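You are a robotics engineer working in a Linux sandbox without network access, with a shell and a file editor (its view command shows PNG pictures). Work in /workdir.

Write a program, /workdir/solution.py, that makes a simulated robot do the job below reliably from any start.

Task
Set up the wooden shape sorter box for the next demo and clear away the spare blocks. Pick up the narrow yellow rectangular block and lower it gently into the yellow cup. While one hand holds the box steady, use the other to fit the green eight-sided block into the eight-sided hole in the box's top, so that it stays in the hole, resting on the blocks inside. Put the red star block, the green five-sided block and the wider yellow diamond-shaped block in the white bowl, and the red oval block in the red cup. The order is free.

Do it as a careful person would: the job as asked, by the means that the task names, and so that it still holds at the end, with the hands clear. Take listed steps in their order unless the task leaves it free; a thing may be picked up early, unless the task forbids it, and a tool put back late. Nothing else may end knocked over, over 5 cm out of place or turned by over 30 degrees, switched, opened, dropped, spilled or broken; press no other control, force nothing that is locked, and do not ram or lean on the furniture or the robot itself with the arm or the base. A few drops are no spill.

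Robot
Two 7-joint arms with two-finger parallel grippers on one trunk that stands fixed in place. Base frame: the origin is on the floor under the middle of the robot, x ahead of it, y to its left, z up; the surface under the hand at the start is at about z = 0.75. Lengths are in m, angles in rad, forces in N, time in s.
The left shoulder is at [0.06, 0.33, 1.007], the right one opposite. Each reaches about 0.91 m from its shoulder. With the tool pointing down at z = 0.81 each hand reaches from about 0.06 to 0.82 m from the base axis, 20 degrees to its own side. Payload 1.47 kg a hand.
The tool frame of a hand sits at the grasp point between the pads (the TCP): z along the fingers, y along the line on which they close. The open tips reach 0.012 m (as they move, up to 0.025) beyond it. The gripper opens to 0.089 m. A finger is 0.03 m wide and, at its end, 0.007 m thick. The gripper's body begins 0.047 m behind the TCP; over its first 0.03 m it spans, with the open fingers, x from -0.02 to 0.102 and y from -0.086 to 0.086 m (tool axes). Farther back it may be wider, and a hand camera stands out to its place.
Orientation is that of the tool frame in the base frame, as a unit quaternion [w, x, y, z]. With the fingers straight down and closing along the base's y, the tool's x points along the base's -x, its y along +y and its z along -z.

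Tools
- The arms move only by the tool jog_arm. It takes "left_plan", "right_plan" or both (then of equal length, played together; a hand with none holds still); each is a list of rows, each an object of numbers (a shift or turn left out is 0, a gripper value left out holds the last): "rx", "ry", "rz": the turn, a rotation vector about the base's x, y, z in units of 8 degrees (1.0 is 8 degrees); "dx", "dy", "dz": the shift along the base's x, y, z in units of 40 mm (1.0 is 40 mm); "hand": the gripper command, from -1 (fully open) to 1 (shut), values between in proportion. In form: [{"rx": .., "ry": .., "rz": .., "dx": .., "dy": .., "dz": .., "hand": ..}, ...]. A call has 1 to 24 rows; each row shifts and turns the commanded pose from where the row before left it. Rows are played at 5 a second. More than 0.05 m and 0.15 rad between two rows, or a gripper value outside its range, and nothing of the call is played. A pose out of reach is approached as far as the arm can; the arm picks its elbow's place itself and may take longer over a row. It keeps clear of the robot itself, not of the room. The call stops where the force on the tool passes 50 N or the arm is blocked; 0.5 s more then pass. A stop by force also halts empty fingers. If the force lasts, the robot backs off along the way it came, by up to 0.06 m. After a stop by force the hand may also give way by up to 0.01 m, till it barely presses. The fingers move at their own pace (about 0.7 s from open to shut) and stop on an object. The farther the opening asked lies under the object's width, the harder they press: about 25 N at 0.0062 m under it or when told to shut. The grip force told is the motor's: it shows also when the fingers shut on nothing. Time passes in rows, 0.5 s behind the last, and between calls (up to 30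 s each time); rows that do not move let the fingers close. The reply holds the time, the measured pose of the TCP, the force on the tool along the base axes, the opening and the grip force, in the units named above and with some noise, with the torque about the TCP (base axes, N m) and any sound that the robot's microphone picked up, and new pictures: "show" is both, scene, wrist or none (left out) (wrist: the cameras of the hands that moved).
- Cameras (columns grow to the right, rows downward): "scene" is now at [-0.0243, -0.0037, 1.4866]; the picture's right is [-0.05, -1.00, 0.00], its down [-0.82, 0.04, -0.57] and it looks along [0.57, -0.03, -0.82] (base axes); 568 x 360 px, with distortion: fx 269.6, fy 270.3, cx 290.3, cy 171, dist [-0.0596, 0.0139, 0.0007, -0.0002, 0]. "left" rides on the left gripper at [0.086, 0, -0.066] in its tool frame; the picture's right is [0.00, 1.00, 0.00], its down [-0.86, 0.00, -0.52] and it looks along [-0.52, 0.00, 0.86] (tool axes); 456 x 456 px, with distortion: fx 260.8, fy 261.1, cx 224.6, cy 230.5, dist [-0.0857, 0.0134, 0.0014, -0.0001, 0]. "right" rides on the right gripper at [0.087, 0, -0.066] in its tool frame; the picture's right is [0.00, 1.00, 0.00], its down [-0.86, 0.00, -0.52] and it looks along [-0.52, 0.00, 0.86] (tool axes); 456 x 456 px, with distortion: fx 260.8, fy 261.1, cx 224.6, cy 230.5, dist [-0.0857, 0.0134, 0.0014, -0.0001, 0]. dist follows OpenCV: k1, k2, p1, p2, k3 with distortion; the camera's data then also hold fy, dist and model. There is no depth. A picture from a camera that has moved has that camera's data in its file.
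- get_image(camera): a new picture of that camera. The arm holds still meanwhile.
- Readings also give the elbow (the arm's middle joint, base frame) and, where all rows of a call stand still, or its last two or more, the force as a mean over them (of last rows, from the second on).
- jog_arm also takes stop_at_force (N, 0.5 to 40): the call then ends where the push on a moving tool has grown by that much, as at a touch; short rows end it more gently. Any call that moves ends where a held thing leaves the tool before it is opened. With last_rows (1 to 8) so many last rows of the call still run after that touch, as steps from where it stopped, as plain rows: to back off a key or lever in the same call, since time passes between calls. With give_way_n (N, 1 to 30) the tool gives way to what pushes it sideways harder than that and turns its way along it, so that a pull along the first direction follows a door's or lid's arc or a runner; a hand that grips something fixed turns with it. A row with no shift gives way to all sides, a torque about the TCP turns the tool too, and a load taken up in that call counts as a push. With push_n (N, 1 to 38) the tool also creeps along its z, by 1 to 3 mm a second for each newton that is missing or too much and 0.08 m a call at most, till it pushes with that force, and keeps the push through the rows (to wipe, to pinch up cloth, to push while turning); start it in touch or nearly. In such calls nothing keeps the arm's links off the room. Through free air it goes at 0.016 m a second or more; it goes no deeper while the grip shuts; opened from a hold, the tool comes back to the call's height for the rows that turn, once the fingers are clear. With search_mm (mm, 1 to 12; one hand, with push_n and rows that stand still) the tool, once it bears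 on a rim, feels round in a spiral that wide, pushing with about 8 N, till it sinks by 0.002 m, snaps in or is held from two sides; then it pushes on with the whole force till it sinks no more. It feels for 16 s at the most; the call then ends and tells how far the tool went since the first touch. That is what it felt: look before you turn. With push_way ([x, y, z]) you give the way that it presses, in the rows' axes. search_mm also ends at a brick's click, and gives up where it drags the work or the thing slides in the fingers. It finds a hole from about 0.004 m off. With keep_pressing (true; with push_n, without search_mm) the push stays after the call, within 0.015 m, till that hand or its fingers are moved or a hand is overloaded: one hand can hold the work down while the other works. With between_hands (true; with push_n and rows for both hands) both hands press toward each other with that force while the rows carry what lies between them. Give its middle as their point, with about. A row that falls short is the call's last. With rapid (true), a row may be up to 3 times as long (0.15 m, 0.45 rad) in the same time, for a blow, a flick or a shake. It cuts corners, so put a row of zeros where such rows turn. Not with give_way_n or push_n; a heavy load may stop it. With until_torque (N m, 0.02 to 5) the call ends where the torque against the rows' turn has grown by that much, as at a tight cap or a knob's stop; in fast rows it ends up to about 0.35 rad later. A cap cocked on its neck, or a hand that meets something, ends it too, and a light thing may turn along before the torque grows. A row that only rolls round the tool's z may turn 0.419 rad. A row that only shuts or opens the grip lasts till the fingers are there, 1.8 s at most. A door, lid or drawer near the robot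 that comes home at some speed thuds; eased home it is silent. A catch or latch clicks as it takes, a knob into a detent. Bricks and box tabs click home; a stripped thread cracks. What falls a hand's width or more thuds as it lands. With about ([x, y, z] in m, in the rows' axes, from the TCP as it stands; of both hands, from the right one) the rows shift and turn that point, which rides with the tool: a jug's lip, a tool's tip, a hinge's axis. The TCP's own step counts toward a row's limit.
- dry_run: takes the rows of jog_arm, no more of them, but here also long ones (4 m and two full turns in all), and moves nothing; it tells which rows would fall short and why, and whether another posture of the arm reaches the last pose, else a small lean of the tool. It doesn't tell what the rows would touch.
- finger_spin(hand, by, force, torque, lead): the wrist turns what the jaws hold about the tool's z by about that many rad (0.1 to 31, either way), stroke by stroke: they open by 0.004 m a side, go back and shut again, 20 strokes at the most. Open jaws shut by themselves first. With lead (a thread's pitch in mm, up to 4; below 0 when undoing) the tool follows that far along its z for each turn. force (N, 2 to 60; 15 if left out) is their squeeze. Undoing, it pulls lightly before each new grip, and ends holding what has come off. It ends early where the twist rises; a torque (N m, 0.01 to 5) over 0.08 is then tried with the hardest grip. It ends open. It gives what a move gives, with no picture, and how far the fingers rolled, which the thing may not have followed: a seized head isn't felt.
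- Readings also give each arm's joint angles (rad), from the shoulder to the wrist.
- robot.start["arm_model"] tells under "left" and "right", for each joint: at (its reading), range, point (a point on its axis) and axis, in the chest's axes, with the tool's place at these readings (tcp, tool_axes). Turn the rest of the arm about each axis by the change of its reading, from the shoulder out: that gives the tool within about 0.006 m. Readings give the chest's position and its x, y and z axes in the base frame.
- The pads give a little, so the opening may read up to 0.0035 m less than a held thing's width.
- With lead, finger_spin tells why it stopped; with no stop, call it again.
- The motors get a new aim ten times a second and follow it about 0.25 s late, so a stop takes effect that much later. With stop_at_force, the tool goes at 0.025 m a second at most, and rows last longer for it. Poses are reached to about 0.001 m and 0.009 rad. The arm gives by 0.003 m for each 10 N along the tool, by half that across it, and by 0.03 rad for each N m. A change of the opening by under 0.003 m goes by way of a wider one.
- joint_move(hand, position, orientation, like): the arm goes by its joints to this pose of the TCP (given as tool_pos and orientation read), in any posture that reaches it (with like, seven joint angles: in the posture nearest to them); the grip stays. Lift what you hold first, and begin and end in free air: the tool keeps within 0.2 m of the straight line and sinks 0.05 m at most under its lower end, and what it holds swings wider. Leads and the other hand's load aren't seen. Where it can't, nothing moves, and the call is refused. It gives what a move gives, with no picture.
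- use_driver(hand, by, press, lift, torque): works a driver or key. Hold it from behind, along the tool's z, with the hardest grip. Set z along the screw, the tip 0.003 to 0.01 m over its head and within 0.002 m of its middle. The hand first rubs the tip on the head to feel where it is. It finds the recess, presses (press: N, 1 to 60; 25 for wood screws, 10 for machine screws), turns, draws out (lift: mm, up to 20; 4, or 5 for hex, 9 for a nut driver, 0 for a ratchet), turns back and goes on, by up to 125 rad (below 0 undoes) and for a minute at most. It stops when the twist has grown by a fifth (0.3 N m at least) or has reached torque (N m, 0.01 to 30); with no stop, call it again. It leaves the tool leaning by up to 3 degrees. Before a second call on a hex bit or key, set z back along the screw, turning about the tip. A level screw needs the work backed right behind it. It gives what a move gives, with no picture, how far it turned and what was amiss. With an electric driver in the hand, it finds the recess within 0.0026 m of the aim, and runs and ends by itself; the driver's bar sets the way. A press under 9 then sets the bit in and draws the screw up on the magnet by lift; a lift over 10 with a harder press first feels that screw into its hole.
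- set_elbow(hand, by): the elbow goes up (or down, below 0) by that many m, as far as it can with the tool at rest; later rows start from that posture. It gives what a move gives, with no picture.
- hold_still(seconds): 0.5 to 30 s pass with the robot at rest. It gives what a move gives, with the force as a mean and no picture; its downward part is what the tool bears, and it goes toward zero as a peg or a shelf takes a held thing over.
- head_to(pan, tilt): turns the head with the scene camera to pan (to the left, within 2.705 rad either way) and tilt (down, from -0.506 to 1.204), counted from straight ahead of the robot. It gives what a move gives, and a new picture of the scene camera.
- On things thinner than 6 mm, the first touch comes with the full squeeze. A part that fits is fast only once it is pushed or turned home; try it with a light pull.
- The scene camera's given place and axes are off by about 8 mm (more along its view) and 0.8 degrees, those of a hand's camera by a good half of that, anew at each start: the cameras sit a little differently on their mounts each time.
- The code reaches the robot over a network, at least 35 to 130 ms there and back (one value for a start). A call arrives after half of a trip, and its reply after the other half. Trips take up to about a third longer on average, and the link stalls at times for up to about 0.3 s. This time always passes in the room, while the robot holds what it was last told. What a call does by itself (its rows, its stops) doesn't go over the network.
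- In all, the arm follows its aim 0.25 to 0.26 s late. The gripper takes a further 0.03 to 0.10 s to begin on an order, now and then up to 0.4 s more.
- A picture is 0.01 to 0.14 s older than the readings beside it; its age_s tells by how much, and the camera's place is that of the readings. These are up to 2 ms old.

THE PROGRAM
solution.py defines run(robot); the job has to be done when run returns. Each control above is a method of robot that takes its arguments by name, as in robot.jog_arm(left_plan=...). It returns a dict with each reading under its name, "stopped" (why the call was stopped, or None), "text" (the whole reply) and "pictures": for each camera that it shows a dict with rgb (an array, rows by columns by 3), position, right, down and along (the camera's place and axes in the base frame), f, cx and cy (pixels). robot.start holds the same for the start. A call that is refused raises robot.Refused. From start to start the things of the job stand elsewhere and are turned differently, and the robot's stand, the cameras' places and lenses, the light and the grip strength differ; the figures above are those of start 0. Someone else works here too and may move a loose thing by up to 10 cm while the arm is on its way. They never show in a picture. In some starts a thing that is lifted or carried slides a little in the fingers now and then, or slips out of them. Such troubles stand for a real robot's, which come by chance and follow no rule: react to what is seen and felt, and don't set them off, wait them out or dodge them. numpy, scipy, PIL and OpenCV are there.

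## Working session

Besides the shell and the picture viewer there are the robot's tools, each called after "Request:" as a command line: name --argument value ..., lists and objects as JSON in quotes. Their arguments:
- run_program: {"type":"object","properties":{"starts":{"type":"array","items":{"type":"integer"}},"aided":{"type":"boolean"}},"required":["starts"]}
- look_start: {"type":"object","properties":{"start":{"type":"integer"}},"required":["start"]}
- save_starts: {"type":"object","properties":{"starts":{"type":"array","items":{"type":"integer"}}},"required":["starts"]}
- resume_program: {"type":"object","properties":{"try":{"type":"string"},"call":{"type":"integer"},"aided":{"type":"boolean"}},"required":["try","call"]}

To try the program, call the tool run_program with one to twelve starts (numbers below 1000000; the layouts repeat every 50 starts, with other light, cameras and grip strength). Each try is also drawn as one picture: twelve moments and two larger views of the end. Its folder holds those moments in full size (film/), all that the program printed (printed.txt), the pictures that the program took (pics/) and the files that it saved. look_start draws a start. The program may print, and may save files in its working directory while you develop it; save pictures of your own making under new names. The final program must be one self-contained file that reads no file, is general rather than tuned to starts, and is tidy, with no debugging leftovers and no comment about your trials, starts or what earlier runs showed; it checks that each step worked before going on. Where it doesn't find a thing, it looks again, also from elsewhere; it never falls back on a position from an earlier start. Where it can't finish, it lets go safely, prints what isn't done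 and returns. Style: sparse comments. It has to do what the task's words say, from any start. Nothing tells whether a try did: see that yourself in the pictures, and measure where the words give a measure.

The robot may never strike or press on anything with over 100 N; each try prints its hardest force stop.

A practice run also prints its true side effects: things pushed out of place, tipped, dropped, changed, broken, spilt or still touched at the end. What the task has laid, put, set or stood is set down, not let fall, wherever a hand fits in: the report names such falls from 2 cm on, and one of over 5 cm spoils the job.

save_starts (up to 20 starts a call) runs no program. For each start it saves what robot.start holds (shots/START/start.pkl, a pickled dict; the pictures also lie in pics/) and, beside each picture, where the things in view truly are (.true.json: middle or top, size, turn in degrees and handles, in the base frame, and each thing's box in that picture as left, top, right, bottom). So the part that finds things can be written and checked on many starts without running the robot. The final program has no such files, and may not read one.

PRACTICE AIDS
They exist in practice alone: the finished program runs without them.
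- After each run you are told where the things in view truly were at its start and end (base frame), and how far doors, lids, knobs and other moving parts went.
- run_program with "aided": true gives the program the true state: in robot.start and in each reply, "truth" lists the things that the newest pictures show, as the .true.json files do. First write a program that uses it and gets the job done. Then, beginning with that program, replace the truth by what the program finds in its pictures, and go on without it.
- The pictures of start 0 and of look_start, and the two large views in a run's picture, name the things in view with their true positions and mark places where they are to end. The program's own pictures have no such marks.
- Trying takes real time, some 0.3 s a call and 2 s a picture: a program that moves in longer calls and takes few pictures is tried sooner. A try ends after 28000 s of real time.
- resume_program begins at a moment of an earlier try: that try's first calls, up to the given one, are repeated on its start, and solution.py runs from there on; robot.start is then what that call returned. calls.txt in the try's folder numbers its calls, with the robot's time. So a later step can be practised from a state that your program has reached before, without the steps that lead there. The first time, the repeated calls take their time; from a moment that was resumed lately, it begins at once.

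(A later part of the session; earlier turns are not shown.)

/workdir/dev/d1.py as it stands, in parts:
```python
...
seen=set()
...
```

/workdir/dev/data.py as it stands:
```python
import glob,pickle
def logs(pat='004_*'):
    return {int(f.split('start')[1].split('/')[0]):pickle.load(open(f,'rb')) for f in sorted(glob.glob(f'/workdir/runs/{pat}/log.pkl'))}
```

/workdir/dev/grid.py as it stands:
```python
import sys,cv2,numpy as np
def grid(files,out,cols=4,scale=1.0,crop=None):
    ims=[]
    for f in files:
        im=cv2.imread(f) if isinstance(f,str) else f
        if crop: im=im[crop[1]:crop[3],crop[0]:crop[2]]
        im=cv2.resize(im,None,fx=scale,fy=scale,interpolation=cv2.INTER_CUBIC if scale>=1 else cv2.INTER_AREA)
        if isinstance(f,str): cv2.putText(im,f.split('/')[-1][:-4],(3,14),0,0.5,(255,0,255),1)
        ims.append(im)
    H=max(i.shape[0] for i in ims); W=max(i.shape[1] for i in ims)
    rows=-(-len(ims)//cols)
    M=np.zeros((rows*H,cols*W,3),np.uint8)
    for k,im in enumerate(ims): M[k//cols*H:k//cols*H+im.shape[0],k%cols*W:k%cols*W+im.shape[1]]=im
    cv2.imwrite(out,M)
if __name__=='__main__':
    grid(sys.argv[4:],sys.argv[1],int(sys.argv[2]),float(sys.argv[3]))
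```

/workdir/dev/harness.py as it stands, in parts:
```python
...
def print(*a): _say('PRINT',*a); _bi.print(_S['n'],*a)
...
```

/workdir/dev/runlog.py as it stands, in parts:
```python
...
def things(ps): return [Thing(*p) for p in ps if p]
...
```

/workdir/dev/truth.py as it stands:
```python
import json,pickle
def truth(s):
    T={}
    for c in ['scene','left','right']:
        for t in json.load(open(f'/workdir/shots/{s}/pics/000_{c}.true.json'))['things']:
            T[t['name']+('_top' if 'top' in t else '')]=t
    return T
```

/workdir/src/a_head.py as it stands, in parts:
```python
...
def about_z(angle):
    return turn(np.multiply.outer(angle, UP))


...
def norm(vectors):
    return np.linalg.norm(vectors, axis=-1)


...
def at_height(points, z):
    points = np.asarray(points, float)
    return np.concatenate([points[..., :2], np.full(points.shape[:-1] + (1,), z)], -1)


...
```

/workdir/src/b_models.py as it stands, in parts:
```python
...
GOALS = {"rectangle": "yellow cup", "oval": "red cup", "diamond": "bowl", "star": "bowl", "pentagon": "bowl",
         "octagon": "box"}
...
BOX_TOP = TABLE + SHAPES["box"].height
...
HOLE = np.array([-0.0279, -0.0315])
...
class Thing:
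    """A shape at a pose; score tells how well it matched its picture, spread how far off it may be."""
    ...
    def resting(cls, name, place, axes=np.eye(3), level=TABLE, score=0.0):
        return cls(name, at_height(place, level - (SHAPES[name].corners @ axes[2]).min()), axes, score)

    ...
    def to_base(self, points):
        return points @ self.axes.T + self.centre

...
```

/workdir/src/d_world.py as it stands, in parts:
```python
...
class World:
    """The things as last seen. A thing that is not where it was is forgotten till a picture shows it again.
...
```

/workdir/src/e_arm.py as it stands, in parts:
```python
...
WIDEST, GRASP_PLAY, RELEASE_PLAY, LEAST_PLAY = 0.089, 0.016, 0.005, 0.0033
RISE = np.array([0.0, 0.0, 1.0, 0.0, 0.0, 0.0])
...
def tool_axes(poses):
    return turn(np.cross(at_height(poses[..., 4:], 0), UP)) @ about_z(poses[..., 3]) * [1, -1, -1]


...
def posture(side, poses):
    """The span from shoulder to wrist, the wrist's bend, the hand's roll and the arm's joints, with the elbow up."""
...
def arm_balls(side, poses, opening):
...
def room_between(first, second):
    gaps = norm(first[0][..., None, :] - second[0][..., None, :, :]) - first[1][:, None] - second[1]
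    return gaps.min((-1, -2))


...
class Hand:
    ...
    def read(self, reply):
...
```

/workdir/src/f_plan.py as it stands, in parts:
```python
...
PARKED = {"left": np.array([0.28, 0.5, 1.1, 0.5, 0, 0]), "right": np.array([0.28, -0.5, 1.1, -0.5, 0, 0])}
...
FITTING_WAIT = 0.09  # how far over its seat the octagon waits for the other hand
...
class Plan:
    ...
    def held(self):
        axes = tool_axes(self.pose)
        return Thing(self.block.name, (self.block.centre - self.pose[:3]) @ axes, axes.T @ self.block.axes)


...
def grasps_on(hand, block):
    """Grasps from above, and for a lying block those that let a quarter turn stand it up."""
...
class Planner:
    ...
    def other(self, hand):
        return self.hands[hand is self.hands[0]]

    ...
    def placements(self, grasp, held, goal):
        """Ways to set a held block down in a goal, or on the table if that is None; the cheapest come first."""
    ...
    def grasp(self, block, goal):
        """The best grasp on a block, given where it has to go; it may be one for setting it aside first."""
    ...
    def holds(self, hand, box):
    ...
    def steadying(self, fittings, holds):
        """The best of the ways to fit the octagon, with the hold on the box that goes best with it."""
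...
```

View /workdir/runs/025_start47/film.png

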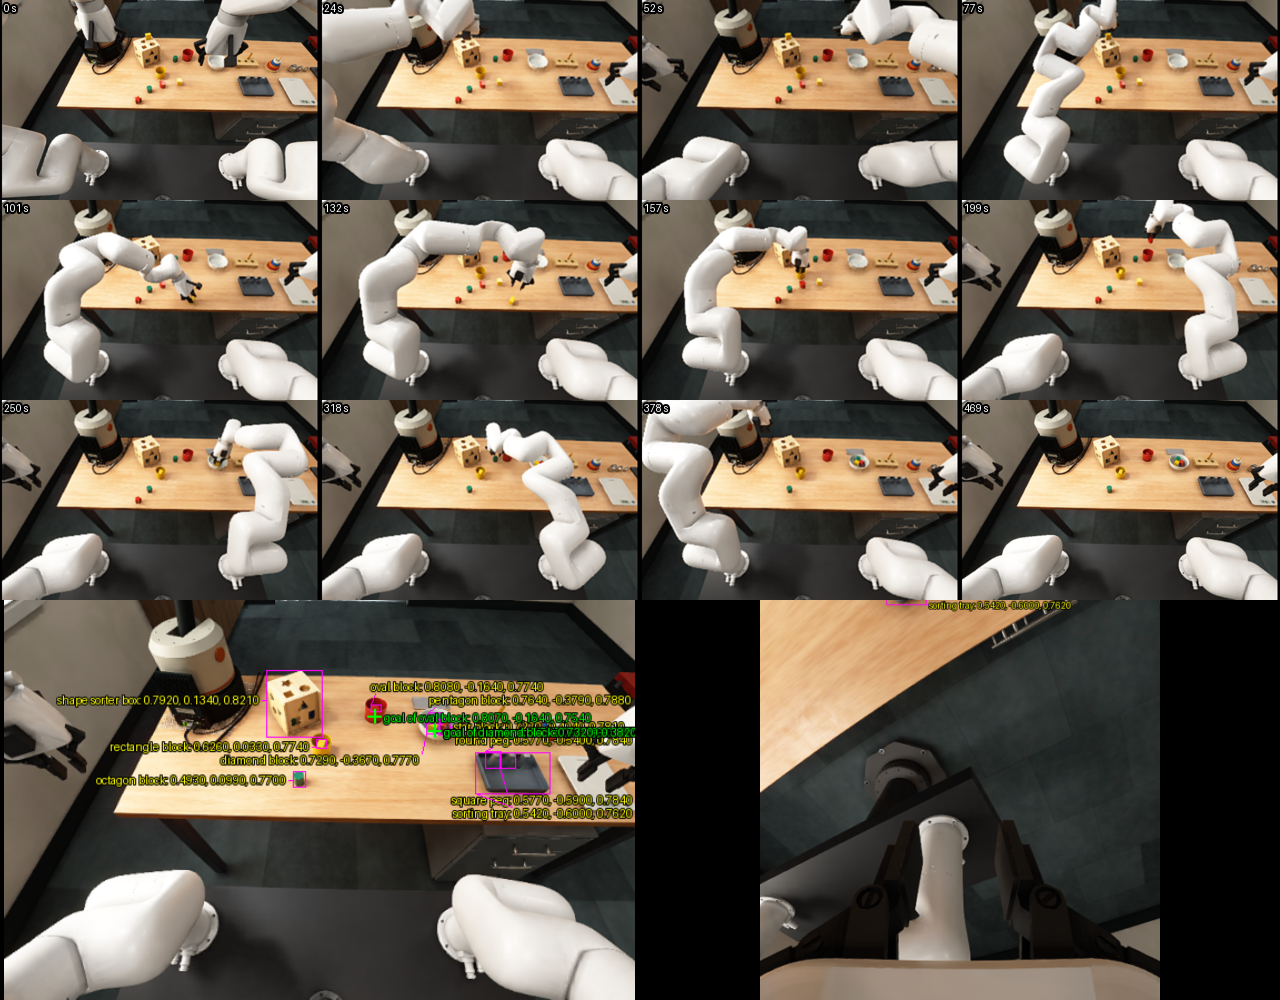

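```bash
cd /workdir && cp solution.py dev/final_025.py && cp -r src dev/src_025 && ls runs/025_start47 runs/025_start47/pics | head -80; cat dev/lib.py | head -80; cat dev/harness.py; cat build.sh
```

```text
runs/025_start47:
calls.txt
film
film.png
pics
printed.txt
solution.py

runs/025_start47/pics:
000_left.json
000_left.png
000_right.json
000_right.png
000_scene.json
000_scene.png
009_left.json
009_left.png
011_left.json
011_left.png
014_left.json
014_left.png
018_right.json
018_right.png
021_right.json
021_right.png
023_right.json
023_right.png
029_left.json
029_left.png
033_left.json
033_left.png
038_left.json
038_left.png
040_left.json
040_left.png
046_left.json
046_left.png
052_left.json
052_left.png
054_left.json
054_left.png
068_right.json
068_right.png
071_right.json
071_right.png
078_left.json
078_left.png
081_left.json
081_left.png
087_left.json
087_left.png
091_left.json
091_left.png
093_left.json
093_left.png
102_left.json
102_left.png
106_left.json
106_left.png
113_right.json
113_right.png
116_right.json
116_right.png
121_right.json
121_right.png
125_right.json
125_right.png
127_right.json
127_right.png
136_right.json
136_right.png
139_right.json
139_right.png
144_right.json
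144_right.png
146_right.json
146_right.png
151_right.json
151_right.png
155_right.json
import glob,sys,pickle,time,json
sys.path.insert(0,'/workdir/dev')
for f in sorted(glob.glob('/workdir/src/[a-y]_*.py')): exec(compile(open(f).read(),f,'exec'))
from data import logs
from grid import grid
from truth import truth
np.set_printoptions(precision=2,suppress=True,linewidth=170)
TN={'box':'shape sorter box','yellow cup':'cup yellow_top','red cup':'cup red_top','bowl':'bowl_top'}
def true_thing(T,n):
    t=T.get(TN.get(n,n+' block'))
    if t is None: return None
    if 'top' in t: return Thing.resting(n,np.array(t['top']))
    A=about_z(np.radians(t['yaw']))
    return Thing(n,np.array(t['centre'])-(A[:,1]*0.002 if n in('star','pentagon') else 0),A)
def draw(v,things,scale=1,im=None):
    if im is None: im=cv2.resize(v.rgb.astype(np.uint8)[...,::-1],None,fx=scale,fy=scale,interpolation=cv2.INTER_CUBIC).copy()
    for t in things:
        if t is None: continue
        P,_,outer=v.edges_of(t); P=t.to_base(P)
        if outer is None: outer=np.ones(len(P),bool)
        for p,o in zip((v.project(P)+.5)*scale-.5,outer): cv2.circle(im,tuple((p*8).astype(int)),6,(255,0,255) if o else (255,128,0),-1,cv2.LINE_AA,3)
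    return im
def mask_line(im,m,scale=1,col=(0,255,0)):
    for c in cv2.findContours(m.astype(np.uint8),cv2.RETR_LIST,cv2.CHAIN_APPROX_SIMPLE)[0]: cv2.polylines(im,[(c*scale).astype(np.int32)],True,col)
    return im
def err(a,b):
    e=(a.centre-b.centre)[:2]*1000
    p=a.shape.period or (2*np.pi if a.name=='box' else 0)
    return np.r_[e,np.degrees(wrap(bearing(a.axes[:,0])-bearing(b.axes[:,0]),p)) if p else 0]
class Fake:
    def __init__(s,start): s.start=start
    def jog_arm(s,**k): return s.start
def hand_at(e,h=None):
    return Hand(Fake(dict(e['state'],pictures={e['cam']:e['pic']})),h or e['cam'])


# ======== dev harness
import pickle as _pk, time as _time, traceback as _tb, builtins as _bi, zlib as _zl
_LOG=[]; _TXT=open('log.txt','w'); _T={}; _S={'n':0,'t':0}
np.set_printoptions(precision=3,suppress=True,linewidth=200)
def _say(*a): _bi.print(f"[{_S['n']} t{_S['t']:.0f} c{_time.process_time():.0f}]",*a,file=_TXT,flush=True)
def print(*a): _say('PRINT',*a); _bi.print(_S['n'],*a)
def _pack(t): return None if t is None else (t.name,t.centre,t.axes,t.score,t.spread)
class _Robot:
    def __init__(s,r): s.r=r; s.start=r.start; s.Refused=r.Refused; s.note(r.start)
    def note(s,rep):
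        _S['t']=rep.get('time',_S['t'])
        if rep.get('truth'):
            _S['truth']={t['name']+('_top' if 'top' in t else ''):t for t in rep['truth']}; _T.update(_S['truth'])
    def __getattr__(s,name):
        def call(**k):
            _S['n']+=1; rep=getattr(s.r,name)(**k); s.note(rep)
            h='left' if 'left_plan' in k or k.get('hand')=='left' else 'right'
            o={a:b for a,b in k.items() if not a.endswith('_plan')}; rows=k.get(h+'_plan',[])
            if h+'_tool_pos' in rep: _say('   ',name,h[0],len(rows),o or '',rows[0] if rows and 'hand' in rows[0] else '','pos',rep[h+'_tool_pos'],'f',rep[h+'_ft_force'],'of',rep[('left' if h=='right' else 'right')+'_ft_force'][2],'w',rep[h+'_opening'],rep[h+'_grip_force'],'J',np.round(rep[h+'_joint angles'],1),'el',rep[h+'_elbow'][2],('STOP '+str(rep['stopped'])) if rep.get('stopped') else '')
            extra=[l for l in rep.get('text','').split('\n') if l and not l.startswith(('left_','right_','time','chest','head','truth')) and 'joints allow' not in l]
            if extra and not k.get('show') or any('sound' in l or 'heard' in l for l in extra): _say('      text:',' / '.join(extra)[:400])
            return rep
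        return call
_TN={'box':'shape sorter box','yellow cup':'cup yellow_top','red cup':'cup red_top','bowl':'bowl_top'}
def _desc(t):
    o=f'{t.name} {np.round(t.centre,3)} {"" if t.upright else "LYING "}s{t.score:.2f} sp{t.spread*1000:.0f}'
    tr=_S.get('truth',{}).get(_TN.get(t.name,t.name+' block'))
    if tr:
        c=np.array(tr.get('centre',tr.get('top')),float)
        if t.name in('star','pentagon'): c-=about_z(np.radians(tr['yaw']))[:,1]*.002
        e=(t.centre-c)*1000; p=t.shape.period or 2*np.pi
        o+=f" ERR {np.round(e[:2] if 'top' in tr else e,1)}"+('' if 'top' in tr else f" {np.degrees(wrap(bearing(t.axes[:,0])-np.radians(tr['yaw']),p)):.0f} tilt {np.degrees(np.arccos(min(1,abs(t.axes[2,2])))):.0f}/{tr.get('tilt')}")
    return o
def _wrap(cls,name,fn):
    old=getattr(cls,name); setattr(cls,name,lambda *a,**k: fn(old,*a,**k))
def _init(old,v,picture,mount,parts=()):
    old(v,picture,mount,parts); v.pic,v.mount=picture,mount
_wrap(View,'__init__',_init)
def _see(old,w,v):
    before=dict(w.things); done=dict(w.stowed); old(w,v)
    for n in SHAPES:
        if w.things.get(n) is not before.get(n): _say('  see',len(_LOG),_desc(w.things[n]) if n in w.things else n+' LOST')
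    pic=dict(v.pic); pic['rgb']=cv2.imencode('.png',pic['rgb'])[1]
    _LOG.append(dict(n=_S['n'],pic=pic,mount=v.mount,hands=np.packbits(v.hands),before=[_pack(t) for t in before.values()],after=[_pack(t) for t in w.things.values()],done=[_pack(t) for t in done.values()],held=w.held,inhand=_S.pop('inhand',None),truth=_S.get('truth'),all=dict(_T)))
_wrap(World,'see',_see)
_fit_held=fit_held
def fit_held(view,block,taken,tool):
    f=_fit_held(view,block,taken,tool); _S['inhand']=(_pack(block),_pack(f),tool)
    _say('  fit ',len(_LOG),'s%.2f'%f.score,'moved',np.round((f.centre-block.centre)@tool*1000,1),np.round(Rotation.from_matrix(f.axes@block.axes.T).as_rotvec(degrees=True)@tool,1)); return f
def _regard(old,h,v,level=None):
    old(h,v,level); _say('  held',_desc(h.carried()),h.seeming*1000)
_wrap(Hand,'regard',_regard)
def _step(name):
    def f(old,j,*a,**k):
        _say('==',name,[x for x in a if isinstance(x,str)]); return old(j,*a,**k)
    return f
for _n in('survey','transfer','pick','set_down','fit','press','push_home','regroup','finish'): _wrap(Job,_n,_step(_n))
def _travel(old,j,h,goal,*a):
    _say(' travel',h.side,np.array(goal)); return old(j,h,goal,*a)
_wrap(Job,'travel',_travel)
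def _cal(old,h,p):
    r=old(h,p); _say(' calibrate',h.side,r,h.mount*1000); return r
_wrap(Hand,'calibrate',_cal)
def _grasp(old,p,b,goal):
    g=old(p,b,goal); _say(' grasp',b.name,*((g.hand.side,g.pose,'cost',round(g.cost,1),'direct',g.direct,'w',round(g.width,4)) if g else ['NONE'])); return g
_wrap(Planner,'grasp',_grasp)
def _lower(old,h,pose,*a):
    r=old(h,pose,*a); _say(' lower',a,r,'miss',np.round((h.pose-pose)*1000,1)); return r
_wrap(Hand,'lower',_lower)
def _fig(old,w,v,name):
    r=old(w,v,name); _say(' in_goal',len(_LOG)-1,_desc(r) if r else name+' NOT SEEN'); return r
_wrap(World,'find_in_goal',_fig)
def _st(old,p,F,H):
    r=old(p,F,H)
    if isinstance(F,list): _say(' steadying',*((r.fitting.pose,r.pose,round(r.cost,1)) if r else ['NONE']))
    return r
_wrap(Planner,'steadying',_st)
def _slip(old,j,h,cup):
    global refine
    rf=refine
    def r2(v,t,*a):
        f=rf(v,t,*a); _say(' slip_out z%.3f s%.2f'%(t.centre[2],f.score),np.round((f.centre-t.centre)*1000,1))
        if t is cup:
            pic=dict(v.pic); pic['rgb']=cv2.imencode('.png',pic['rgb'])[1]
            _LOG.append(dict(n=_S['n'],pic=pic,mount=v.mount,hands=np.packbits(v.hands),before=[_pack(t)],after=[_pack(f)],done=[],held=None,inhand=None,truth=_S.get('truth'),all=dict(_T)))
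        return f
    refine=r2
    try: old(j,h,cup)
    finally: refine=rf
_wrap(Job,'slip_out',_slip)
_run=run
def run(robot):
    try: _run(_Robot(robot))
    except Exception: print(_tb.format_exc()[-700:])
    _say('END'); _pk.dump(_LOG,open('log.pkl','wb'))
#!/bin/bash
# build.sh [dev [p_move p_drop]]
cd /workdir; cat src/[a-y]_*.py > solution.py
[ "$1" = dev ] && cat dev/harness.py >> solution.py
[ -n "$2" ] && { echo "_P_MOVE,_P_DROP=$2,$3" >> solution.py; cat dev/gremlin.py >> solution.py; }
python -m py_compile solution.py && rm -rf __pycache__ && wc -l solution.py
```

```bash
cd /workdir && cat dev/p2.py | head -60; cat > dev/q1.py <<'E'
exec(open('/workdir/dev/lib.py').read())
class H:
    def __init__(s,side): s.side=side; s.sign=1 if side=='left' else -1; s.aim=np.zeros(6); s.shunned=[]; s.pose=PARKED[side]; s.opening=WIDEST; s.held=None
def setup(box,yaw,others):
    w=World(); w.things['box']=Thing.resting('box',np.array(box),about_z(np.radians(yaw)))
    for n,(p,a) in others.items(): w.things[n]=Thing.resting(n,np.array(p),about_z(np.radians(a)))
    hands=[H('left'),H('right')]
    return w,hands,Planner(w,hands)
if __name__=='__main__':
    w,hands,P=setup([.792,.134],31,{'yellow cup':([.623,.033],0),'red cup':([.807,-.164],0),'bowl':([.732,-.382],0),'octagon':([.493,.099],-49)})
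    box=w.things['box']; b=w.things['octagon']
    print('hole',box.to_base(at_height(HOLE,0)))
    for h in hands:
        ps,cs=P.holds(h,box); print(h.side,'holds',len(ps),np.sort(cs)[:5])
        if len(ps): print(ps[np.argsort(cs)[:5]])
    for h in hands:
        for g in list(grasps_on(h,b))[:8]:
            pl=list(P.placements(g,g.held(),box))
            st=P.steadying(pl,P.holds(P.other(h),box)) if pl else None
            print(h.side,g.pose[3:],len(pl),[round(p.cost,1) for p in pl],st and st.cost)
E
python dev/q1.py
```

```text
from lib import *
def world_of(s):
    T=truth(s); w=World()
    for n in SHAPES:
        t=true_thing(T,n)
        if t: w.things[n]=t
    return w
if __name__=='__main__':
  for s in map(int,sys.argv[1:]) if sys.argv[1:] else range(40):
    st=pickle.load(open(f'/workdir/shots/{s}/start.pkl','rb'))
    hands=[Hand(Fake(st),h) for h in('left','right')]
    for h in hands: h.pose=PARKED[h.side].copy()
    w=world_of(s)
    if 'box' not in w.things or 'octagon' not in w.things: print(s,'no truth'); continue
    for n in GOALS:
        if n!='octagon': w.things.pop(n,None)
    p=Planner(w,hands); t0=time.time()
    g=p.grasp(w.things['octagon']); w.things.pop('octagon')
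    F=list(p.placements(g,g.held(),w.things['box']))
    if not F: print(s,'no fit',g.direct); continue
    t1=time.time(); q=p.steadying(F,p.holds(p.other(g.hand)))
    if not q: print(s,'NONE'); continue
    f=q.fitting; g.hand.pose=f.pose+0.09*RISE; g.hand.opening=.033; q.hand.opening=0
    t2=time.time(); r=p.route(q.hand,q.pose+.025*RISE)
    A=arm_balls(g.hand.side,g.hand.pose,.033)
    print(s,g.hand.side,f.pose,round(f.cost,1),'|',q.pose,round(q.cost,1),'room %.0f'%(1000*room_between(arm_balls(q.hand.side,q.pose,0),arm_balls(g.hand.side,f.pose,.033))),'route %d %.0f'%(len(r),1000*room_between(arm_balls(q.hand.side,waypoints([q.hand.pose,*r],.03),0),A).min()),'t %.1f %.1f %.1f'%(t1-t0,t2-t1,time.time()-t2))
hole [0.78 0.09 0.82]
left holds 148 [0.12 0.14 0.17 0.19 0.25]
[[ 0.79  0.19  0.92 -0.52  0.48 -0.28]
 [ 0.73  0.16  0.92 -0.79  0.39 -0.39]
 [ 0.75  0.18  0.92 -0.79  0.39 -0.39]
 [ 0.75  0.18  0.92 -0.52  0.48 -0.28]
 [ 0.81  0.21  0.92 -0.26  0.53 -0.14]]
right holds 22 [0.47 0.95 1.09 1.57 1.88]
[[0.72 0.16 0.92 1.05 0.38 0.65]
 [0.72 0.15 0.92 1.31 0.25 0.92]
 [0.72 0.16 0.92 0.79 0.53 0.53]
 [0.75 0.17 0.92 1.05 0.48 0.82]
 [0.72 0.16 0.92 0.52 0.65 0.38]]
left [ 0.72 -0.   -0.  ] 0 [] None
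left [-2.43 -0.   -0.  ] 0 [] None
left [0.72 0.08 0.07] 0 [] None
left [-2.43 -0.08 -0.07] 0 [] None
left [0.72 0.15 0.13] 0 [] None
left [-2.43 -0.15 -0.13] 0 [] None
left [0.72 0.23 0.2 ] 1 [np.float64(1.7)] None
left [-2.43 -0.23 -0.2 ] 1 [np.float64(1.7)] None
right [ 0.72 -0.   -0.  ] 0 [] None
right [ 3.86 -0.   -0.  ] 0 [] None
right [0.72 0.08 0.07] 0 [] None
right [ 3.86 -0.08 -0.07] 0 [] None
right [0.72 0.15 0.13] 0 [] None
right [ 3.86 -0.15 -0.13] 0 [] None
right [0.72 0.23 0.2 ] 0 [] None
right [ 3.86 -0.23 -0.2 ] 0 [] None
```

```bash
cd /workdir && cat > dev/q2.py <<'E'
exec(open('/workdir/dev/q1.py').read().split("if __name__")[0])
w,hands,P=setup([.792,.134],31,{'yellow cup':([.623,.033],0),'red cup':([.807,-.164],0),'bowl':([.732,-.382],0),'octagon':([.493,.099],-49)})
box=w.things['box']; b=w.things['octagon']
for h in hands:
    o=P.other(h); HO=P.holds(o,box)
    for g in list(grasps_on(h,b))[:16:2]:
        pl=list(P.placements(g,g.held(),box))
        print(h.side,'lean',round(norm(g.pose[4:]),2),len(pl))
        for p in pl:
            there=arm_balls(o.side,HO[0],0.)
            room=np.min([room_between(there,arm_balls(h.side,p.pose+up*RISE,p.width)) for up in (0,FITTING_WAIT)],0)
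            r0=room_between(there,arm_balls(h.side,p.pose,p.width))
            print('   ',p.pose,round(p.cost,1),'span',posture(h.side,p.pose)[0].round(3),posture(h.side,p.pose+.03*RISE)[0].round(3),'room',room.max().round(3),r0.max().round(3))
E
python dev/q2.py; python - <<'E'
import glob,json,re
import numpy as np
import sys
sys.path.insert(0,'/workdir/dev')
from truth import truth
for s in range(40):
    try: T=truth(s)
    except Exception as e: print(s,e); continue
    b=T.get('shape sorter box'); h=T.get('octagon hole_top')
    print(s,b and (b['centre'][:2],b['yaw']),h and h['top'][:2])
E
```

```text
left lean 0.0 0
left lean 0.1 0
left lean 0.2 0
left lean 0.3 1
    [ 0.78  0.09  0.92 -0.24  0.29 -0.07] 1.7 span 0.627 0.634 room -0.029 -0.029
left lean 0.42 2
    [ 0.78  0.09  0.92 -0.24  0.41 -0.1 ] 0.8 span 0.599 0.605 room -0.042 -0.042
    [ 0.78  0.1   0.92 -1.03  0.22 -0.36] 1.6 span 0.625 0.631 room -0.028 -0.028
left lean 0.55 3
    [ 0.78  0.09  0.92 -0.24  0.53 -0.13] 1.2 span 0.57 0.575 room -0.054 -0.054
    [ 0.78  0.1   0.92 -1.03  0.28 -0.47] 1.3 span 0.604 0.609 room -0.028 -0.028
    [0.78 0.09 0.92 0.54 0.47 0.28] 1.6 span 0.618 0.624 room -0.049 -0.049
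left lean 0.2 0
left lean 0.4 1
    [ 0.78  0.1   0.92  2.11  0.21 -0.34] 3.3 span 0.629 0.635 room -0.016 -0.007
right lean 0.0 0
right lean 0.1 0
right lean 0.2 0
right lean 0.3 0
right lean 0.42 0
right lean 0.55 0
right lean 0.2 0
right lean 0.4 0
0 ([0.548, 0.154], 105.0) [0.586, 0.135]
1 ([0.528, 0.042], 73.0) [0.55, 0.006]
2 ([0.718, 0.188], 126.0) [0.76, 0.184]
3 ([0.679, 0.108], 137.0) [0.721, 0.112]
4 ([0.537, 0.144], 178.0) [0.566, 0.174]
5 ([0.531, 0.205], -167.0) [0.551, 0.242]
6 ([0.587, 0.101], 101.0) [0.623, 0.08]
7 ([0.503, 0.188], 2.0) [0.476, 0.156]
8 ([0.77, 0.194], 147.0) [0.811, 0.205]
9 ([0.63, 0.08], 176.0) [0.66, 0.11]
10 ([0.725, 0.233], 140.0) [0.767, 0.239]
11 ([0.389, 0.177], -64.0) [0.349, 0.188]
12 ([0.545, 0.19], 9.0) [0.523, 0.154]
13 ([0.519, 0.059], 147.0) [0.559, 0.07]
14 ([0.682, 0.073], 151.0) [0.721, 0.087]
15 ([0.621, 0.183], 49.0) [0.627, 0.141]
16 ([0.486, 0.18], 19.0) [0.47, 0.141]
17 ([0.564, 0.162], 64.0) [0.58, 0.123]
18 ([0.412, 0.018], 169.0) [0.445, 0.043]
19 ([0.536, 0.168], 121.0) [0.577, 0.16]
20 ([0.651, -0.005], -137.0) [0.65, 0.037]
21 ([0.603, 0.163], -122.0) [0.591, 0.203]
22 ([0.547, 0.132], -41.0) [0.505, 0.126]
23 ([0.714, 0.181], -91.0) [0.683, 0.209]
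24 ([0.666, 0.151], 122.0) [0.707, 0.144]
25 ([0.451, 0.053], -126.0) [0.442, 0.094]
26 ([0.438, 0.039], 85.0) [0.467, 0.009]
27 ([0.487, 0.142], -50.0) [0.445, 0.143]
28 ([0.586, 0.128], 60.0) [0.6, 0.088]
29 ([0.442, 0.101], -4.0) [0.412, 0.071]
30 ([0.537, 0.146], 105.0) [0.575, 0.127]
31 ([0.652, 0.111], -105.0) [0.629, 0.146]
32 ([0.708, 0.176], -107.0) [0.686, 0.211]
33 ([0.446, 0.184], -84.0) [0.412, 0.208]
34 ([0.736, 0.121], -126.0) [0.727, 0.162]
35 ([0.639, 0.137], -135.0) [0.636, 0.179]
36 ([0.672, 0.152], 98.0) [0.707, 0.129]
37 ([0.639, 0.069], -102.0) [0.614, 0.103]
38 ([0.601, 0.139], -145.0) [0.606, 0.181]
39 ([0.352, 0.068], 146.0) [0.393, 0.079]
```

```bash
cd /workdir && nproc && cat > dev/q3.py <<'E'
exec(open('/workdir/dev/q1.py').read().split("if __name__")[0])
from multiprocessing import Pool
def one(a):
    x,y,yaw=a
    w,hands,P=setup([x,y],yaw,{})
    box=w.things['box']; b=Thing.resting('octagon',np.array([.5,0.]))
    best=(np.inf,'--',0)
    for h in hands:
        HO=P.holds(P.other(h),box); seen=set()
        for g in grasps_on(h,b):
            key=round(tool_axes(g.pose)[2,0],2)
            if key in seen: continue
            seen.add(key)
            st=P.steadying(P.placements(g,g.held(),box),HO)
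            if st and st.cost+5*norm(g.pose[4:])**2<best[0]: best=(st.cost+5*norm(g.pose[4:])**2,h.side[0],norm(g.pose[4:]))
    return best
if __name__=='__main__':
    xs=eval(sys.argv[1]); ys=eval(sys.argv[2]); yaws=range(-180,180,20)
    A=[(x,y,a) for x in xs for y in ys for a in yaws]
    R=Pool().map(one,A)
    print(' '*10,' '.join(f'{a:6d}' for a in yaws))
    n=len(yaws)
    for i in range(0,len(A),n):
        print('%.2f %5.2f'%A[i][:2],' '.join('   XXX' if r[0]==np.inf else f'{r[1]}{int(round(r[2]*10))}:{min(r[0],99):3.0f}' for r in R[i:i+n]))
E
time OMP_NUM_THREADS=1 python dev/q3.py "[.3,.34,.42,.6,.7,.74,.78,.82]" "[-.02,.1,.18,.25]"
```

```text
2
             -180   -160   -140   -120   -100    -80    -60    -40    -20      0     20     40     60     80    100    120    140    160
0.30 -0.02 l0:  1 r0:  1 r0:  1 r0:  1 r0:  1 r2:  2 r2:  4 r1:  3 l0:  3 l2:  2 l0:  1 l0:  1 l0:  0 l0:  0 r0:  0 r0:  0 l0:  0 l0:  0
0.30  0.10 l0:  0 l0:  1 r0:  1 r0:  1 r0:  1 r0:  2 l0:  3 l1:  4 r1:  4 l0:  2 l0:  2 l0:  1 l0:  1 l0:  0 l0:  1 r0:  1 l0:  1 l0:  0
0.30  0.18 l0:  1 l0:  1 l0:  1 r0:  1 r0:  1 r0:  2 l0:  3 l0:  3 r2:  3 l2:  3 l2:  2 l0:  2 l0:  1 l0:  1 l0:  1 l0:  1 l0:  1 l0:  1
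0.30  0.25 l0:  1 l0:  1 l2:  1 l2:  1 l2:  2 l0:  2 l0:  3 l0:  3 r1:  2 r1:  2 r0:  2 r0:  2 r0:  2 l0:  2 l0:  1 l0:  1 l0:  1 l0:  1
0.34 -0.02 l0:  1 r0:  1 r0:  1 r0:  1 r0:  2 r2:  2 l3:  3 r1:  2 r0:  2 l2:  2 l0:  1 l0:  1 l0:  1 l0:  0 r0:  0 r0:  0 l0:  0 l0:  0
0.34  0.10 l0:  1 l0:  1 r0:  1 r0:  1 r0:  1 r0:  2 l0:  2 r1:  3 r2:  3 r0:  3 l0:  2 l0:  1 l0:  1 l0:  1 l0:  1 r0:  1 l0:  1 l0:  1
0.34  0.18 l0:  1 l0:  1 l0:  1 l0:  1 l0:  1 l0:  2 l0:  2 l0:  2 r1:  2 r1:  2 r1:  2 r0:  2 l0:  1 l0:  1 l0:  1 l0:  1 l0:  1 l0:  1
0.34  0.25 l0:  1 l0:  1 l0:  1 l0:  1 l0:  1 l0:  1 l0:  2 l0:  2 r1:  2 r0:  2 r0:  1 r0:  1 r0:  1 r0:  1 l0:  1 l0:  1 l0:  1 l2:  1
0.42 -0.02 l0:  1 l0:  1 l0:  1 l0:  1 l0:  1 l0:  2 l0:  2 r1:  2 r0:  1 r0:  1 r1:  1 r0:  1 r0:  1 r0:  1 r0:  1 r0:  1 l0:  1 l0:  1
0.42  0.10 l0:  1 l0:  1 l0:  1 l0:  1 l0:  1 l0:  1 l0:  2 r1:  2 r0:  1 r0:  1 r0:  1 r0:  1 r0:  1 r0:  1 l0:  1 r0:  1 r0:  1 l0:  1
0.42  0.18 l0:  1 l0:  1 l0:  1 l0:  1 l1:  1 l0:  1 l0:  1 r1:  2 r1:  1 r0:  1 r0:  1 r1:  1 r0:  1 r0:  0 r0:  1 r0:  1 r0:  1 l0:  1
0.42  0.25 l0:  1 l0:  1 l0:  1 l0:  1 l0:  1 l1:  1 l0:  1 l0:  2 r0:  1 r0:  1 r0:  1 r1:  1 r0:  1 r1:  1 r1:  1 l0:  2 l2:  1 l0:  1
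0.60 -0.02 l0:  1 l0:  0 l0:  1 l0:  1 l1:  1 l0:  1 l0:  1 r0:  1 r0:  1 r1:  1 r0:  1 r0:  1 r0:  1 r0:  1 r0:  1 r0:  1 l0:  1 l0:  1
0.60  0.10 l0:  1 l0:  1 l0:  0 l0:  1 l1:  1 l0:  1 l0:  1 l0:  2 r0:  1 r0:  1 r0:  1 r1:  1 r1:  1 r1:  1 r2:  1 l2:  1 l0:  1 l0:  1
0.60  0.18 l0:  1 l0:  1 l0:  1 l0:  1 l1:  1 l0:  1 l0:  1 l0:  2 r2:  2 r2:  2 r2:  1 r2:  1 r3:  1 r3:  1 l2:  2 l2:  1 l0:  1 l0:  1
0.60  0.25 l0:  1 l0:  1 l1:  1 l1:  1 l1:  1 l0:  1 l0:  1 l0:  2 l0:  2 r3:  2 r4:  2 r4:  2 r4:  2 r4:  3 l0:  2 l0:  2 l0:  2 l0:  2
0.70 -0.02 l3:  2 l2:  1 l2:  1 l2:  1 l1:  1 l2:  2 l3:  2 r2:  2 r0:  2 r2:  1 r1:  1 r1:  1 r2:  1 r2:  1 r3:  2 r3:  3 l4:  3 l4:  3
0.70  0.10 l2:  1 l1:  1 l1:  1 l0:  1 l0:  1 l0:  1 l0:  1 l0:  2 l0:  3 r3:  3 r3:  2 r3:  2 r4:  3 r4:  3 r5:  3 l3:  3 l2:  3 l2:  2
0.70  0.18 l1:  1 l1:  1 l0:  1 l1:  1 l0:  1 l0:  1 l0:  1 l0:  2 l0:  3 r4:  4 r5:  4 r5:  4 r5:  4 r5:  4 l1:  4 l2:  3 l2:  2 l1:  1
0.70  0.25 l1:  3 l0:  3 l1:  3 l0:  3 l0:  3 l1:  3 l0:  2 l0:  3 l0:  3 l2:  6    XXX    XXX l0:  5 l0:  4 l1:  4 l1:  3 l1:  3 l1:  3
0.74 -0.02 l4:  3 l4:  2 l3:  2 l3:  1 l3:  2 l2:  2 l3:  2 l3:  3 r2:  2 r2:  2 r2:  1 r3:  2 r3:  2 r4:  2 r4:  3 r4:  4 l5:  5 l4:  4
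0.74  0.10 l3:  2 l2:  1 l2:  1 l1:  1 l1:  1 l2:  2 l0:  2 l2:  2 l2:  3 r4:  3 r4:  4 r4:  3 r5:  4 r5:  4 l4:  6 l4:  4 l4:  4 l3:  3
0.74  0.18 l2:  2 l2:  1 l1:  1 l1:  2 l0:  2 l0:  2 l0:  2 l0:  2 l2:  4 r5:  6 r5:  7 r5:  7 l3:  9 l3:  6 l3:  4 l3:  4 l3:  4 l2:  3
0.74  0.25 l2:  4 l2:  4 l1:  4 l1:  4 l1:  5 l1:  4 l1:  4 l3:  4 l0:  7 l4: 13    XXX    XXX l2:  6 l2:  5 l2:  4 l3:  4 l2:  4 l2:  4
0.78 -0.02 l5:  4 l5:  3 l4:  3 l4:  3 l4:  3 l4:  3 l4:  3 l4:  3 r3:  2 r3:  3 r3:  3 r4:  3 r4:  3 r5:  3 r5:  5 r5:  6    XXX l5:  7
0.78  0.10 l4:  3 l4:  2 l3:  2 l3:  3 l2:  3 l2:  2 l3:  3 l3:  3 l3:  4 r5:  5 r5:  6 r5:  5 l4: 10 l5:  9 l5:  8 l5:  7 l5:  5 l4:  4
0.78  0.18 l3:  3 l3:  3 l2:  3 l2:  3 l2:  3 l2:  3 l2:  3 l3:  4 l2:  6 l4: 11    XXX l4: 13 l3: 13 l4:  9 l4:  6 l4:  6 l4:  5 l4:  3
0.78  0.25 l3:  5 l3:  5 l2:  6 l2:  6 l1:  6 l1:  5 l1:  5 l3:  7 l2: 12    XXX    XXX    XXX l3:  7 l3:  7 l4:  6 l4:  6 l4:  6 l4:  5
0.82 -0.02    XXX    XXX l5:  7 l5:  4 l5:  5 l5:  5 l5:  5 r5:  5 r4:  4 r5:  4 r5:  4 r5:  4 r5:  4    XXX    XXX    XXX    XXX    XXX
0.82  0.10 l5:  5 l5:  4 l4:  4 l4:  4 l4:  4 l3:  4 l4:  4 l4:  5 l4:  6 l4: 11    XXX    XXX    XXX    XXX    XXX    XXX    XXX l5:  6
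0.82  0.18 l5:  5 l4:  4 l4:  4 l3:  6 l3:  5 l3:  4 l3:  6 l3:  5 l4: 11    XXX    XXX    XXX    XXX l5: 11 l5: 10 l5:  8 l5:  8 l5:  6
0.82  0.25 l4:  8 l4:  8 l3: 12 l3: 10 l3:  9 l3:  8 l3: 10    XXX    XXX    XXX    XXX    XXX    XXX l4: 11 l5: 11 l5: 11 l5: 11 l5: 10
real	8m19.997s
user	14m0.621s
sys	2m23.403s
```

```bash
cd /workdir && sed -i 's/^LEANS = .*/LEANS = (0.0, 0.1, 0.2, 0.3, 0.42, 0.55, 0.7, 0.85, 1.0, -0.2, -0.4)/' src/f_plan.py && grep -n "^LEANS" src/f_plan.py && time OMP_NUM_THREADS=1 python dev/q3.py "[.70,.74,.78,.82]" "[-.02,.1,.18,.25]"
```

```text
7:LEANS = (0.0, 0.1, 0.2, 0.3, 0.42, 0.55, 0.7, 0.85, 1.0, -0.2, -0.4)
             -180   -160   -140   -120   -100    -80    -60    -40    -20      0     20     40     60     80    100    120    140    160
0.70 -0.02 l3:  2 l2:  1 l2:  1 l2:  1 l1:  1 l2:  2 l3:  2 r2:  2 r0:  2 r2:  1 r1:  1 r1:  1 r2:  1 r2:  1 r3:  2 r3:  3 l4:  3 l4:  3
0.70  0.10 l2:  1 l1:  1 l1:  1 l0:  1 l0:  1 l0:  1 l0:  1 l0:  2 l0:  3 r3:  3 r3:  2 r3:  2 r4:  3 r4:  3 r5:  3 l3:  3 l2:  3 l2:  2
0.70  0.18 l1:  1 l1:  1 l0:  1 l1:  1 l0:  1 l0:  1 l0:  1 l0:  2 l0:  3 r4:  4 r5:  4 r5:  4 r5:  4 r5:  4 l1:  4 l2:  3 l2:  2 l1:  1
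0.70  0.25 l1:  3 l0:  3 l1:  3 l0:  3 l0:  3 l1:  3 l0:  2 l0:  3 l0:  3 l2:  6 r7:  6 r7:  7 l0:  5 l0:  4 l1:  4 l1:  3 l1:  3 l1:  3
0.74 -0.02 l4:  3 l4:  2 l3:  2 l3:  1 l3:  2 l2:  2 l3:  2 l3:  3 r2:  2 r2:  2 r2:  1 r3:  2 r3:  2 r4:  2 r4:  3 r4:  4 l5:  5 l4:  4
0.74  0.10 l3:  2 l2:  1 l2:  1 l1:  1 l1:  1 l2:  2 l0:  2 l2:  2 l2:  3 r4:  3 r4:  4 r4:  3 r5:  4 r5:  4 r7:  5 l4:  4 l4:  4 l3:  3
0.74  0.18 l2:  2 l2:  1 l1:  1 l1:  2 l0:  2 l0:  2 l0:  2 l0:  2 l2:  4 r5:  6 r7:  6 r7:  7 r7:  7 l3:  6 l3:  4 l3:  4 l3:  4 l2:  3
0.74  0.25 l2:  4 l2:  4 l1:  4 l1:  4 l1:  5 l1:  4 l1:  4 l3:  4 l0:  7 r7:  9 r8:  9 r8: 10 l2:  6 l2:  5 l2:  4 l3:  4 l2:  4 l2:  4
0.78 -0.02 l7:  4 l5:  3 l4:  3 l4:  3 l4:  3 l4:  3 l4:  3 l4:  3 r3:  2 r3:  3 r3:  3 r4:  3 r4:  3 r5:  3 r5:  5 r5:  6 l7:  6 l7:  6
0.78  0.10 l4:  3 l4:  2 l3:  2 l3:  3 l2:  3 l2:  2 l3:  3 l3:  3 l3:  4 r5:  5 r5:  6 r5:  5 r7:  6 r7:  6 r8:  7 l7:  7 l5:  5 l4:  4
0.78  0.18 l3:  3 l3:  3 l2:  3 l2:  3 l2:  3 l2:  3 l2:  3 l3:  4 l2:  6 r7:  8 r8:  9 r8: 10 r10: 10 l4:  9 l4:  6 l4:  6 l4:  5 l4:  3
0.78  0.25 l3:  5 l3:  5 l2:  6 l2:  6 l1:  6 l1:  5 l1:  5 l3:  7 l2: 12 r8: 16 r10: 16 r10: 16 l3:  7 l3:  7 l4:  6 l4:  6 l4:  6 l4:  5
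0.82 -0.02 l8:  6 l7:  5 l7:  5 l5:  4 l5:  5 l5:  5 l5:  5 r5:  5 r4:  4 r5:  4 r5:  4 r5:  4 r5:  4 r7:  5 r7:  7 r8:  9 l8:  9 l8:  9
0.82  0.10 l5:  5 l5:  4 l4:  4 l4:  4 l4:  4 l3:  4 l4:  4 l4:  5 l4:  6 r7:  7 r7:  8 r8:  8 r8:  8 r8: 11 l7: 10 l7: 10 l7:  7 l5:  6
0.82  0.18 l5:  5 l4:  4 l4:  4 l3:  6 l3:  5 l3:  4 l3:  6 l3:  5 l4: 11 r8: 11 r10: 14 r10: 12    XXX l5: 11 l5: 10 l5:  8 l5:  8 l5:  6
0.82  0.25 l4:  8 l4:  8 l3: 12 l3: 10 l3:  9 l3:  8 l3: 10    XXX    XXX    XXX    XXX    XXX    XXX l4: 11 l5: 11 l5: 11 l5: 11 l5: 10
real	1m53.582s
user	3m22.157s
sys	0m17.837s
```

```bash
cd /workdir && python - <<'E'
import sys,numpy as np
sys.path.insert(0,'/workdir/dev')
from truth import truth
names=['shape sorter box','rectangle block','cup yellow_top','cup red_top','bowl_top','octagon block','star block','pentagon block','diamond block','oval block']
S=np.array([[.06,.33],[.06,-.33]])
for n in names:
    P=[]
    for s in range(40):
        t=truth(s).get(n)
        if t: P.append(t.get('centre',t.get('top'))[:2])
    P=np.array(P); d=np.linalg.norm(P[:,None]-S,axis=2).min(1)
    print(f'{n:18s}',len(P),'x',P[:,0].min(),P[:,0].max(),'y',P[:,1].min(),P[:,1].max(),'r',np.sort(np.linalg.norm(P,axis=1))[-3:].round(3),'shoulder',np.sort(d)[-3:].round(3))
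E
```

```text
shape sorter box   40 x 0.352 0.77 y -0.005 0.233 r [0.746 0.762 0.794] shoulder [0.674 0.708 0.723]
rectangle block    40 x 0.341 0.758 y -0.005 0.283 r [0.763 0.773 0.796] shoulder [0.663 0.671 0.703]
cup yellow_top     38 x 0.428 0.806 y -0.287 0.154 r [0.789 0.797 0.81 ] shoulder [0.753 0.786 0.801]
cup red_top        33 x 0.431 0.803 y -0.447 -0.058 r [0.808 0.821 0.822] shoulder [0.711 0.727 0.76 ]
bowl_top           40 x 0.333 0.776 y -0.449 -0.166 r [0.696 0.722 0.836] shoulder [0.513 0.52  0.716]
octagon block      40 x 0.286 0.656 y 0.026 0.33 r [0.623 0.637 0.699] shoulder [0.508 0.594 0.602]
star block         40 x 0.291 0.646 y -0.322 0.186 r [0.615 0.645 0.672] shoulder [0.585 0.604 0.64 ]
pentagon block     40 x 0.347 0.798 y -0.449 0.018 r [0.761 0.785 0.869] shoulder [0.646 0.718 0.738]
diamond block      40 x 0.284 0.7 y -0.418 0.084 r [0.632 0.634 0.759] shoulder [0.566 0.599 0.641]
oval block         39 x 0.343 0.682 y -0.282 0.192 r [0.673 0.695 0.712] shoulder [0.652 0.652 0.656]
```

```bash
cd /workdir && cat > dev/q4.py <<'E'
exec(open('/workdir/dev/q1.py').read().split("if __name__")[0])
from multiprocessing import Pool
def one(a):
    name,x,y=a
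    w,hands,P=setup([.4,.4],0,{GOALS[name]:([x,y],0),name:([.5,-.05],20)})
    g=P.grasp(w.things[name],w.things[GOALS[name]])
    if not g: return '    XXX'
    return f'{g.hand.side[0]}{"d" if g.direct else "a"}{int(round(10*norm(g.pose[4:])))}:{g.cost:3.0f}'
def rect(a):
    x,y,yaw=a
    w,hands,P=setup([x-.05,y],0,{'yellow cup':([.65,-.1],0)})
    w.things['rectangle']=Thing.resting('rectangle',np.array([x,y]),about_z(np.radians(yaw)),BOX_TOP)
    g=P.grasp(w.things['rectangle'],w.things['yellow cup'])
    if not g: return '    XXX'
    return f'{g.hand.side[0]}{"d" if g.direct else "a"}{int(round(10*norm(g.pose[4:])))}:{g.cost:3.0f}'
if __name__=='__main__':
    pool=Pool()
    xs=[.76,.78,.8,.82,.84,.86,.88]
    for name in('rectangle','oval','star'):
        print(name,xs)
        for y in (0,-.1,-.2,-.33,-.45):
            print(f'{y:5.2f}',' '.join(pool.map(one,[(name,x,y) for x in xs])))
    print('on box')
    for x in(.8,.84,.88):
        for y in(0,.12,.25):
            print(x,y,' '.join(pool.map(rect,[(x,y,a) for a in range(0,180,20)])))
E
time OMP_NUM_THREADS=1 python dev/q4.py
```

```text
rectangle [0.76, 0.78, 0.8, 0.82, 0.84, 0.86, 0.88]
 0.00 rd3:  6 rd4:  8 rd4: 10 rd6: 12     XXX     XXX     XXX
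-0.10 rd2:  5 rd2:  6 rd3:  6 rd4:  8 rd6: 11 rd6: 12     XXX
-0.20 rd1:  4 rd2:  5 rd2:  5 rd3:  6 rd4:  8 rd4: 10 rd6: 12
-0.33 rd1:  4 rd1:  4 rd2:  5 rd3:  6 rd3:  6 rd4:  8 rd6: 11
-0.45 rd1:  5 rd2:  5 rd2:  6 rd3:  7 rd4:  9 rd4: 10 rd6: 13
oval [0.76, 0.78, 0.8, 0.82, 0.84, 0.86, 0.88]
 0.00 rd3:  5 rd4:  9 rd4: 10     XXX     XXX     XXX     XXX
-0.10 rd2:  4 rd2:  5 rd3:  5 rd4:  9 rd4: 11     XXX     XXX
-0.20 rd1:  4 rd2:  4 rd2:  4 rd3:  5 rd4:  9 rd4: 10     XXX
-0.33 rd1:  4 rd1:  4 rd2:  4 rd3:  5 rd3:  6 rd4:  9 rd4: 16
-0.45 rd1:  4 rd2:  4 rd2:  5 rd3:  6 rd3: 10 rd4: 11     XXX
star [0.76, 0.78, 0.8, 0.82, 0.84, 0.86, 0.88]
 0.00 ld2:  3 ld3:  3 ld4:  3 ld4:  4 ld6:  5 ld6:  7 ld7:  8
-0.10 rd1:  2 rd2:  3 rd2:  3 rd3:  3 rd4:  4 rd4:  5 rd6:  5
-0.20 rd1:  2 rd1:  2 rd2:  3 rd2:  3 rd3:  3 rd4:  4 rd4:  4
-0.33 rd0:  2 rd1:  2 rd1:  2 rd2:  3 rd3:  3 rd3:  3 rd4:  4
-0.45 rd0:  2 rd1:  2 rd1:  3 rd2:  3 rd3:  3 rd4:  4 rd4:  5
on box
0.8 0 la7: 14 ra6: 14 la7: 13 la5: 12 la5: 13 ra5: 13 ra5: 13 la6: 13 la5: 13
0.8 0.12 la4: 10 la6: 11 ld4:  8 ld4:  7 ld4:  7 ld4:  8 la5: 11 la4: 11 la4: 10
0.8 0.25 la3: 11 la4: 11 la4: 11 ld3:  7 ld3:  6 ld3:  6 ld3:  7 la6: 11 la3: 11
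0.84 0 la8: 14 ra7: 14 la8: 14 la7: 13 la7: 13 ra7: 13 ra7: 13 ra8: 15 la7: 13
0.84 0.12 la5: 11 la7: 12 la7: 12 la5: 11 la5: 11 la5: 12 la8: 13 la6: 12 la5: 11
0.84 0.25 la4: 11 la6: 11 la7: 13 ld4: 12 ld4:  9 ld4:  8 la5: 11 la8: 13 la4: 12
0.88 0 la10: 17     XXX ra10: 18 la10: 17 la10: 17 ra10: 18 ra10: 18 la10: 17     XXX
0.88 0.12 la7: 13 la10: 15 la10: 17 la7: 13 la7: 12 la8: 13     XXX la8: 14 la7: 13
0.88 0.25 la7: 13 la7: 13 la10: 15 la7: 15 la7: 13 la7: 12 la8: 13 la8: 20 la7: 14
real	3m32.137s
user	6m8.241s
sys	0m9.682s
```

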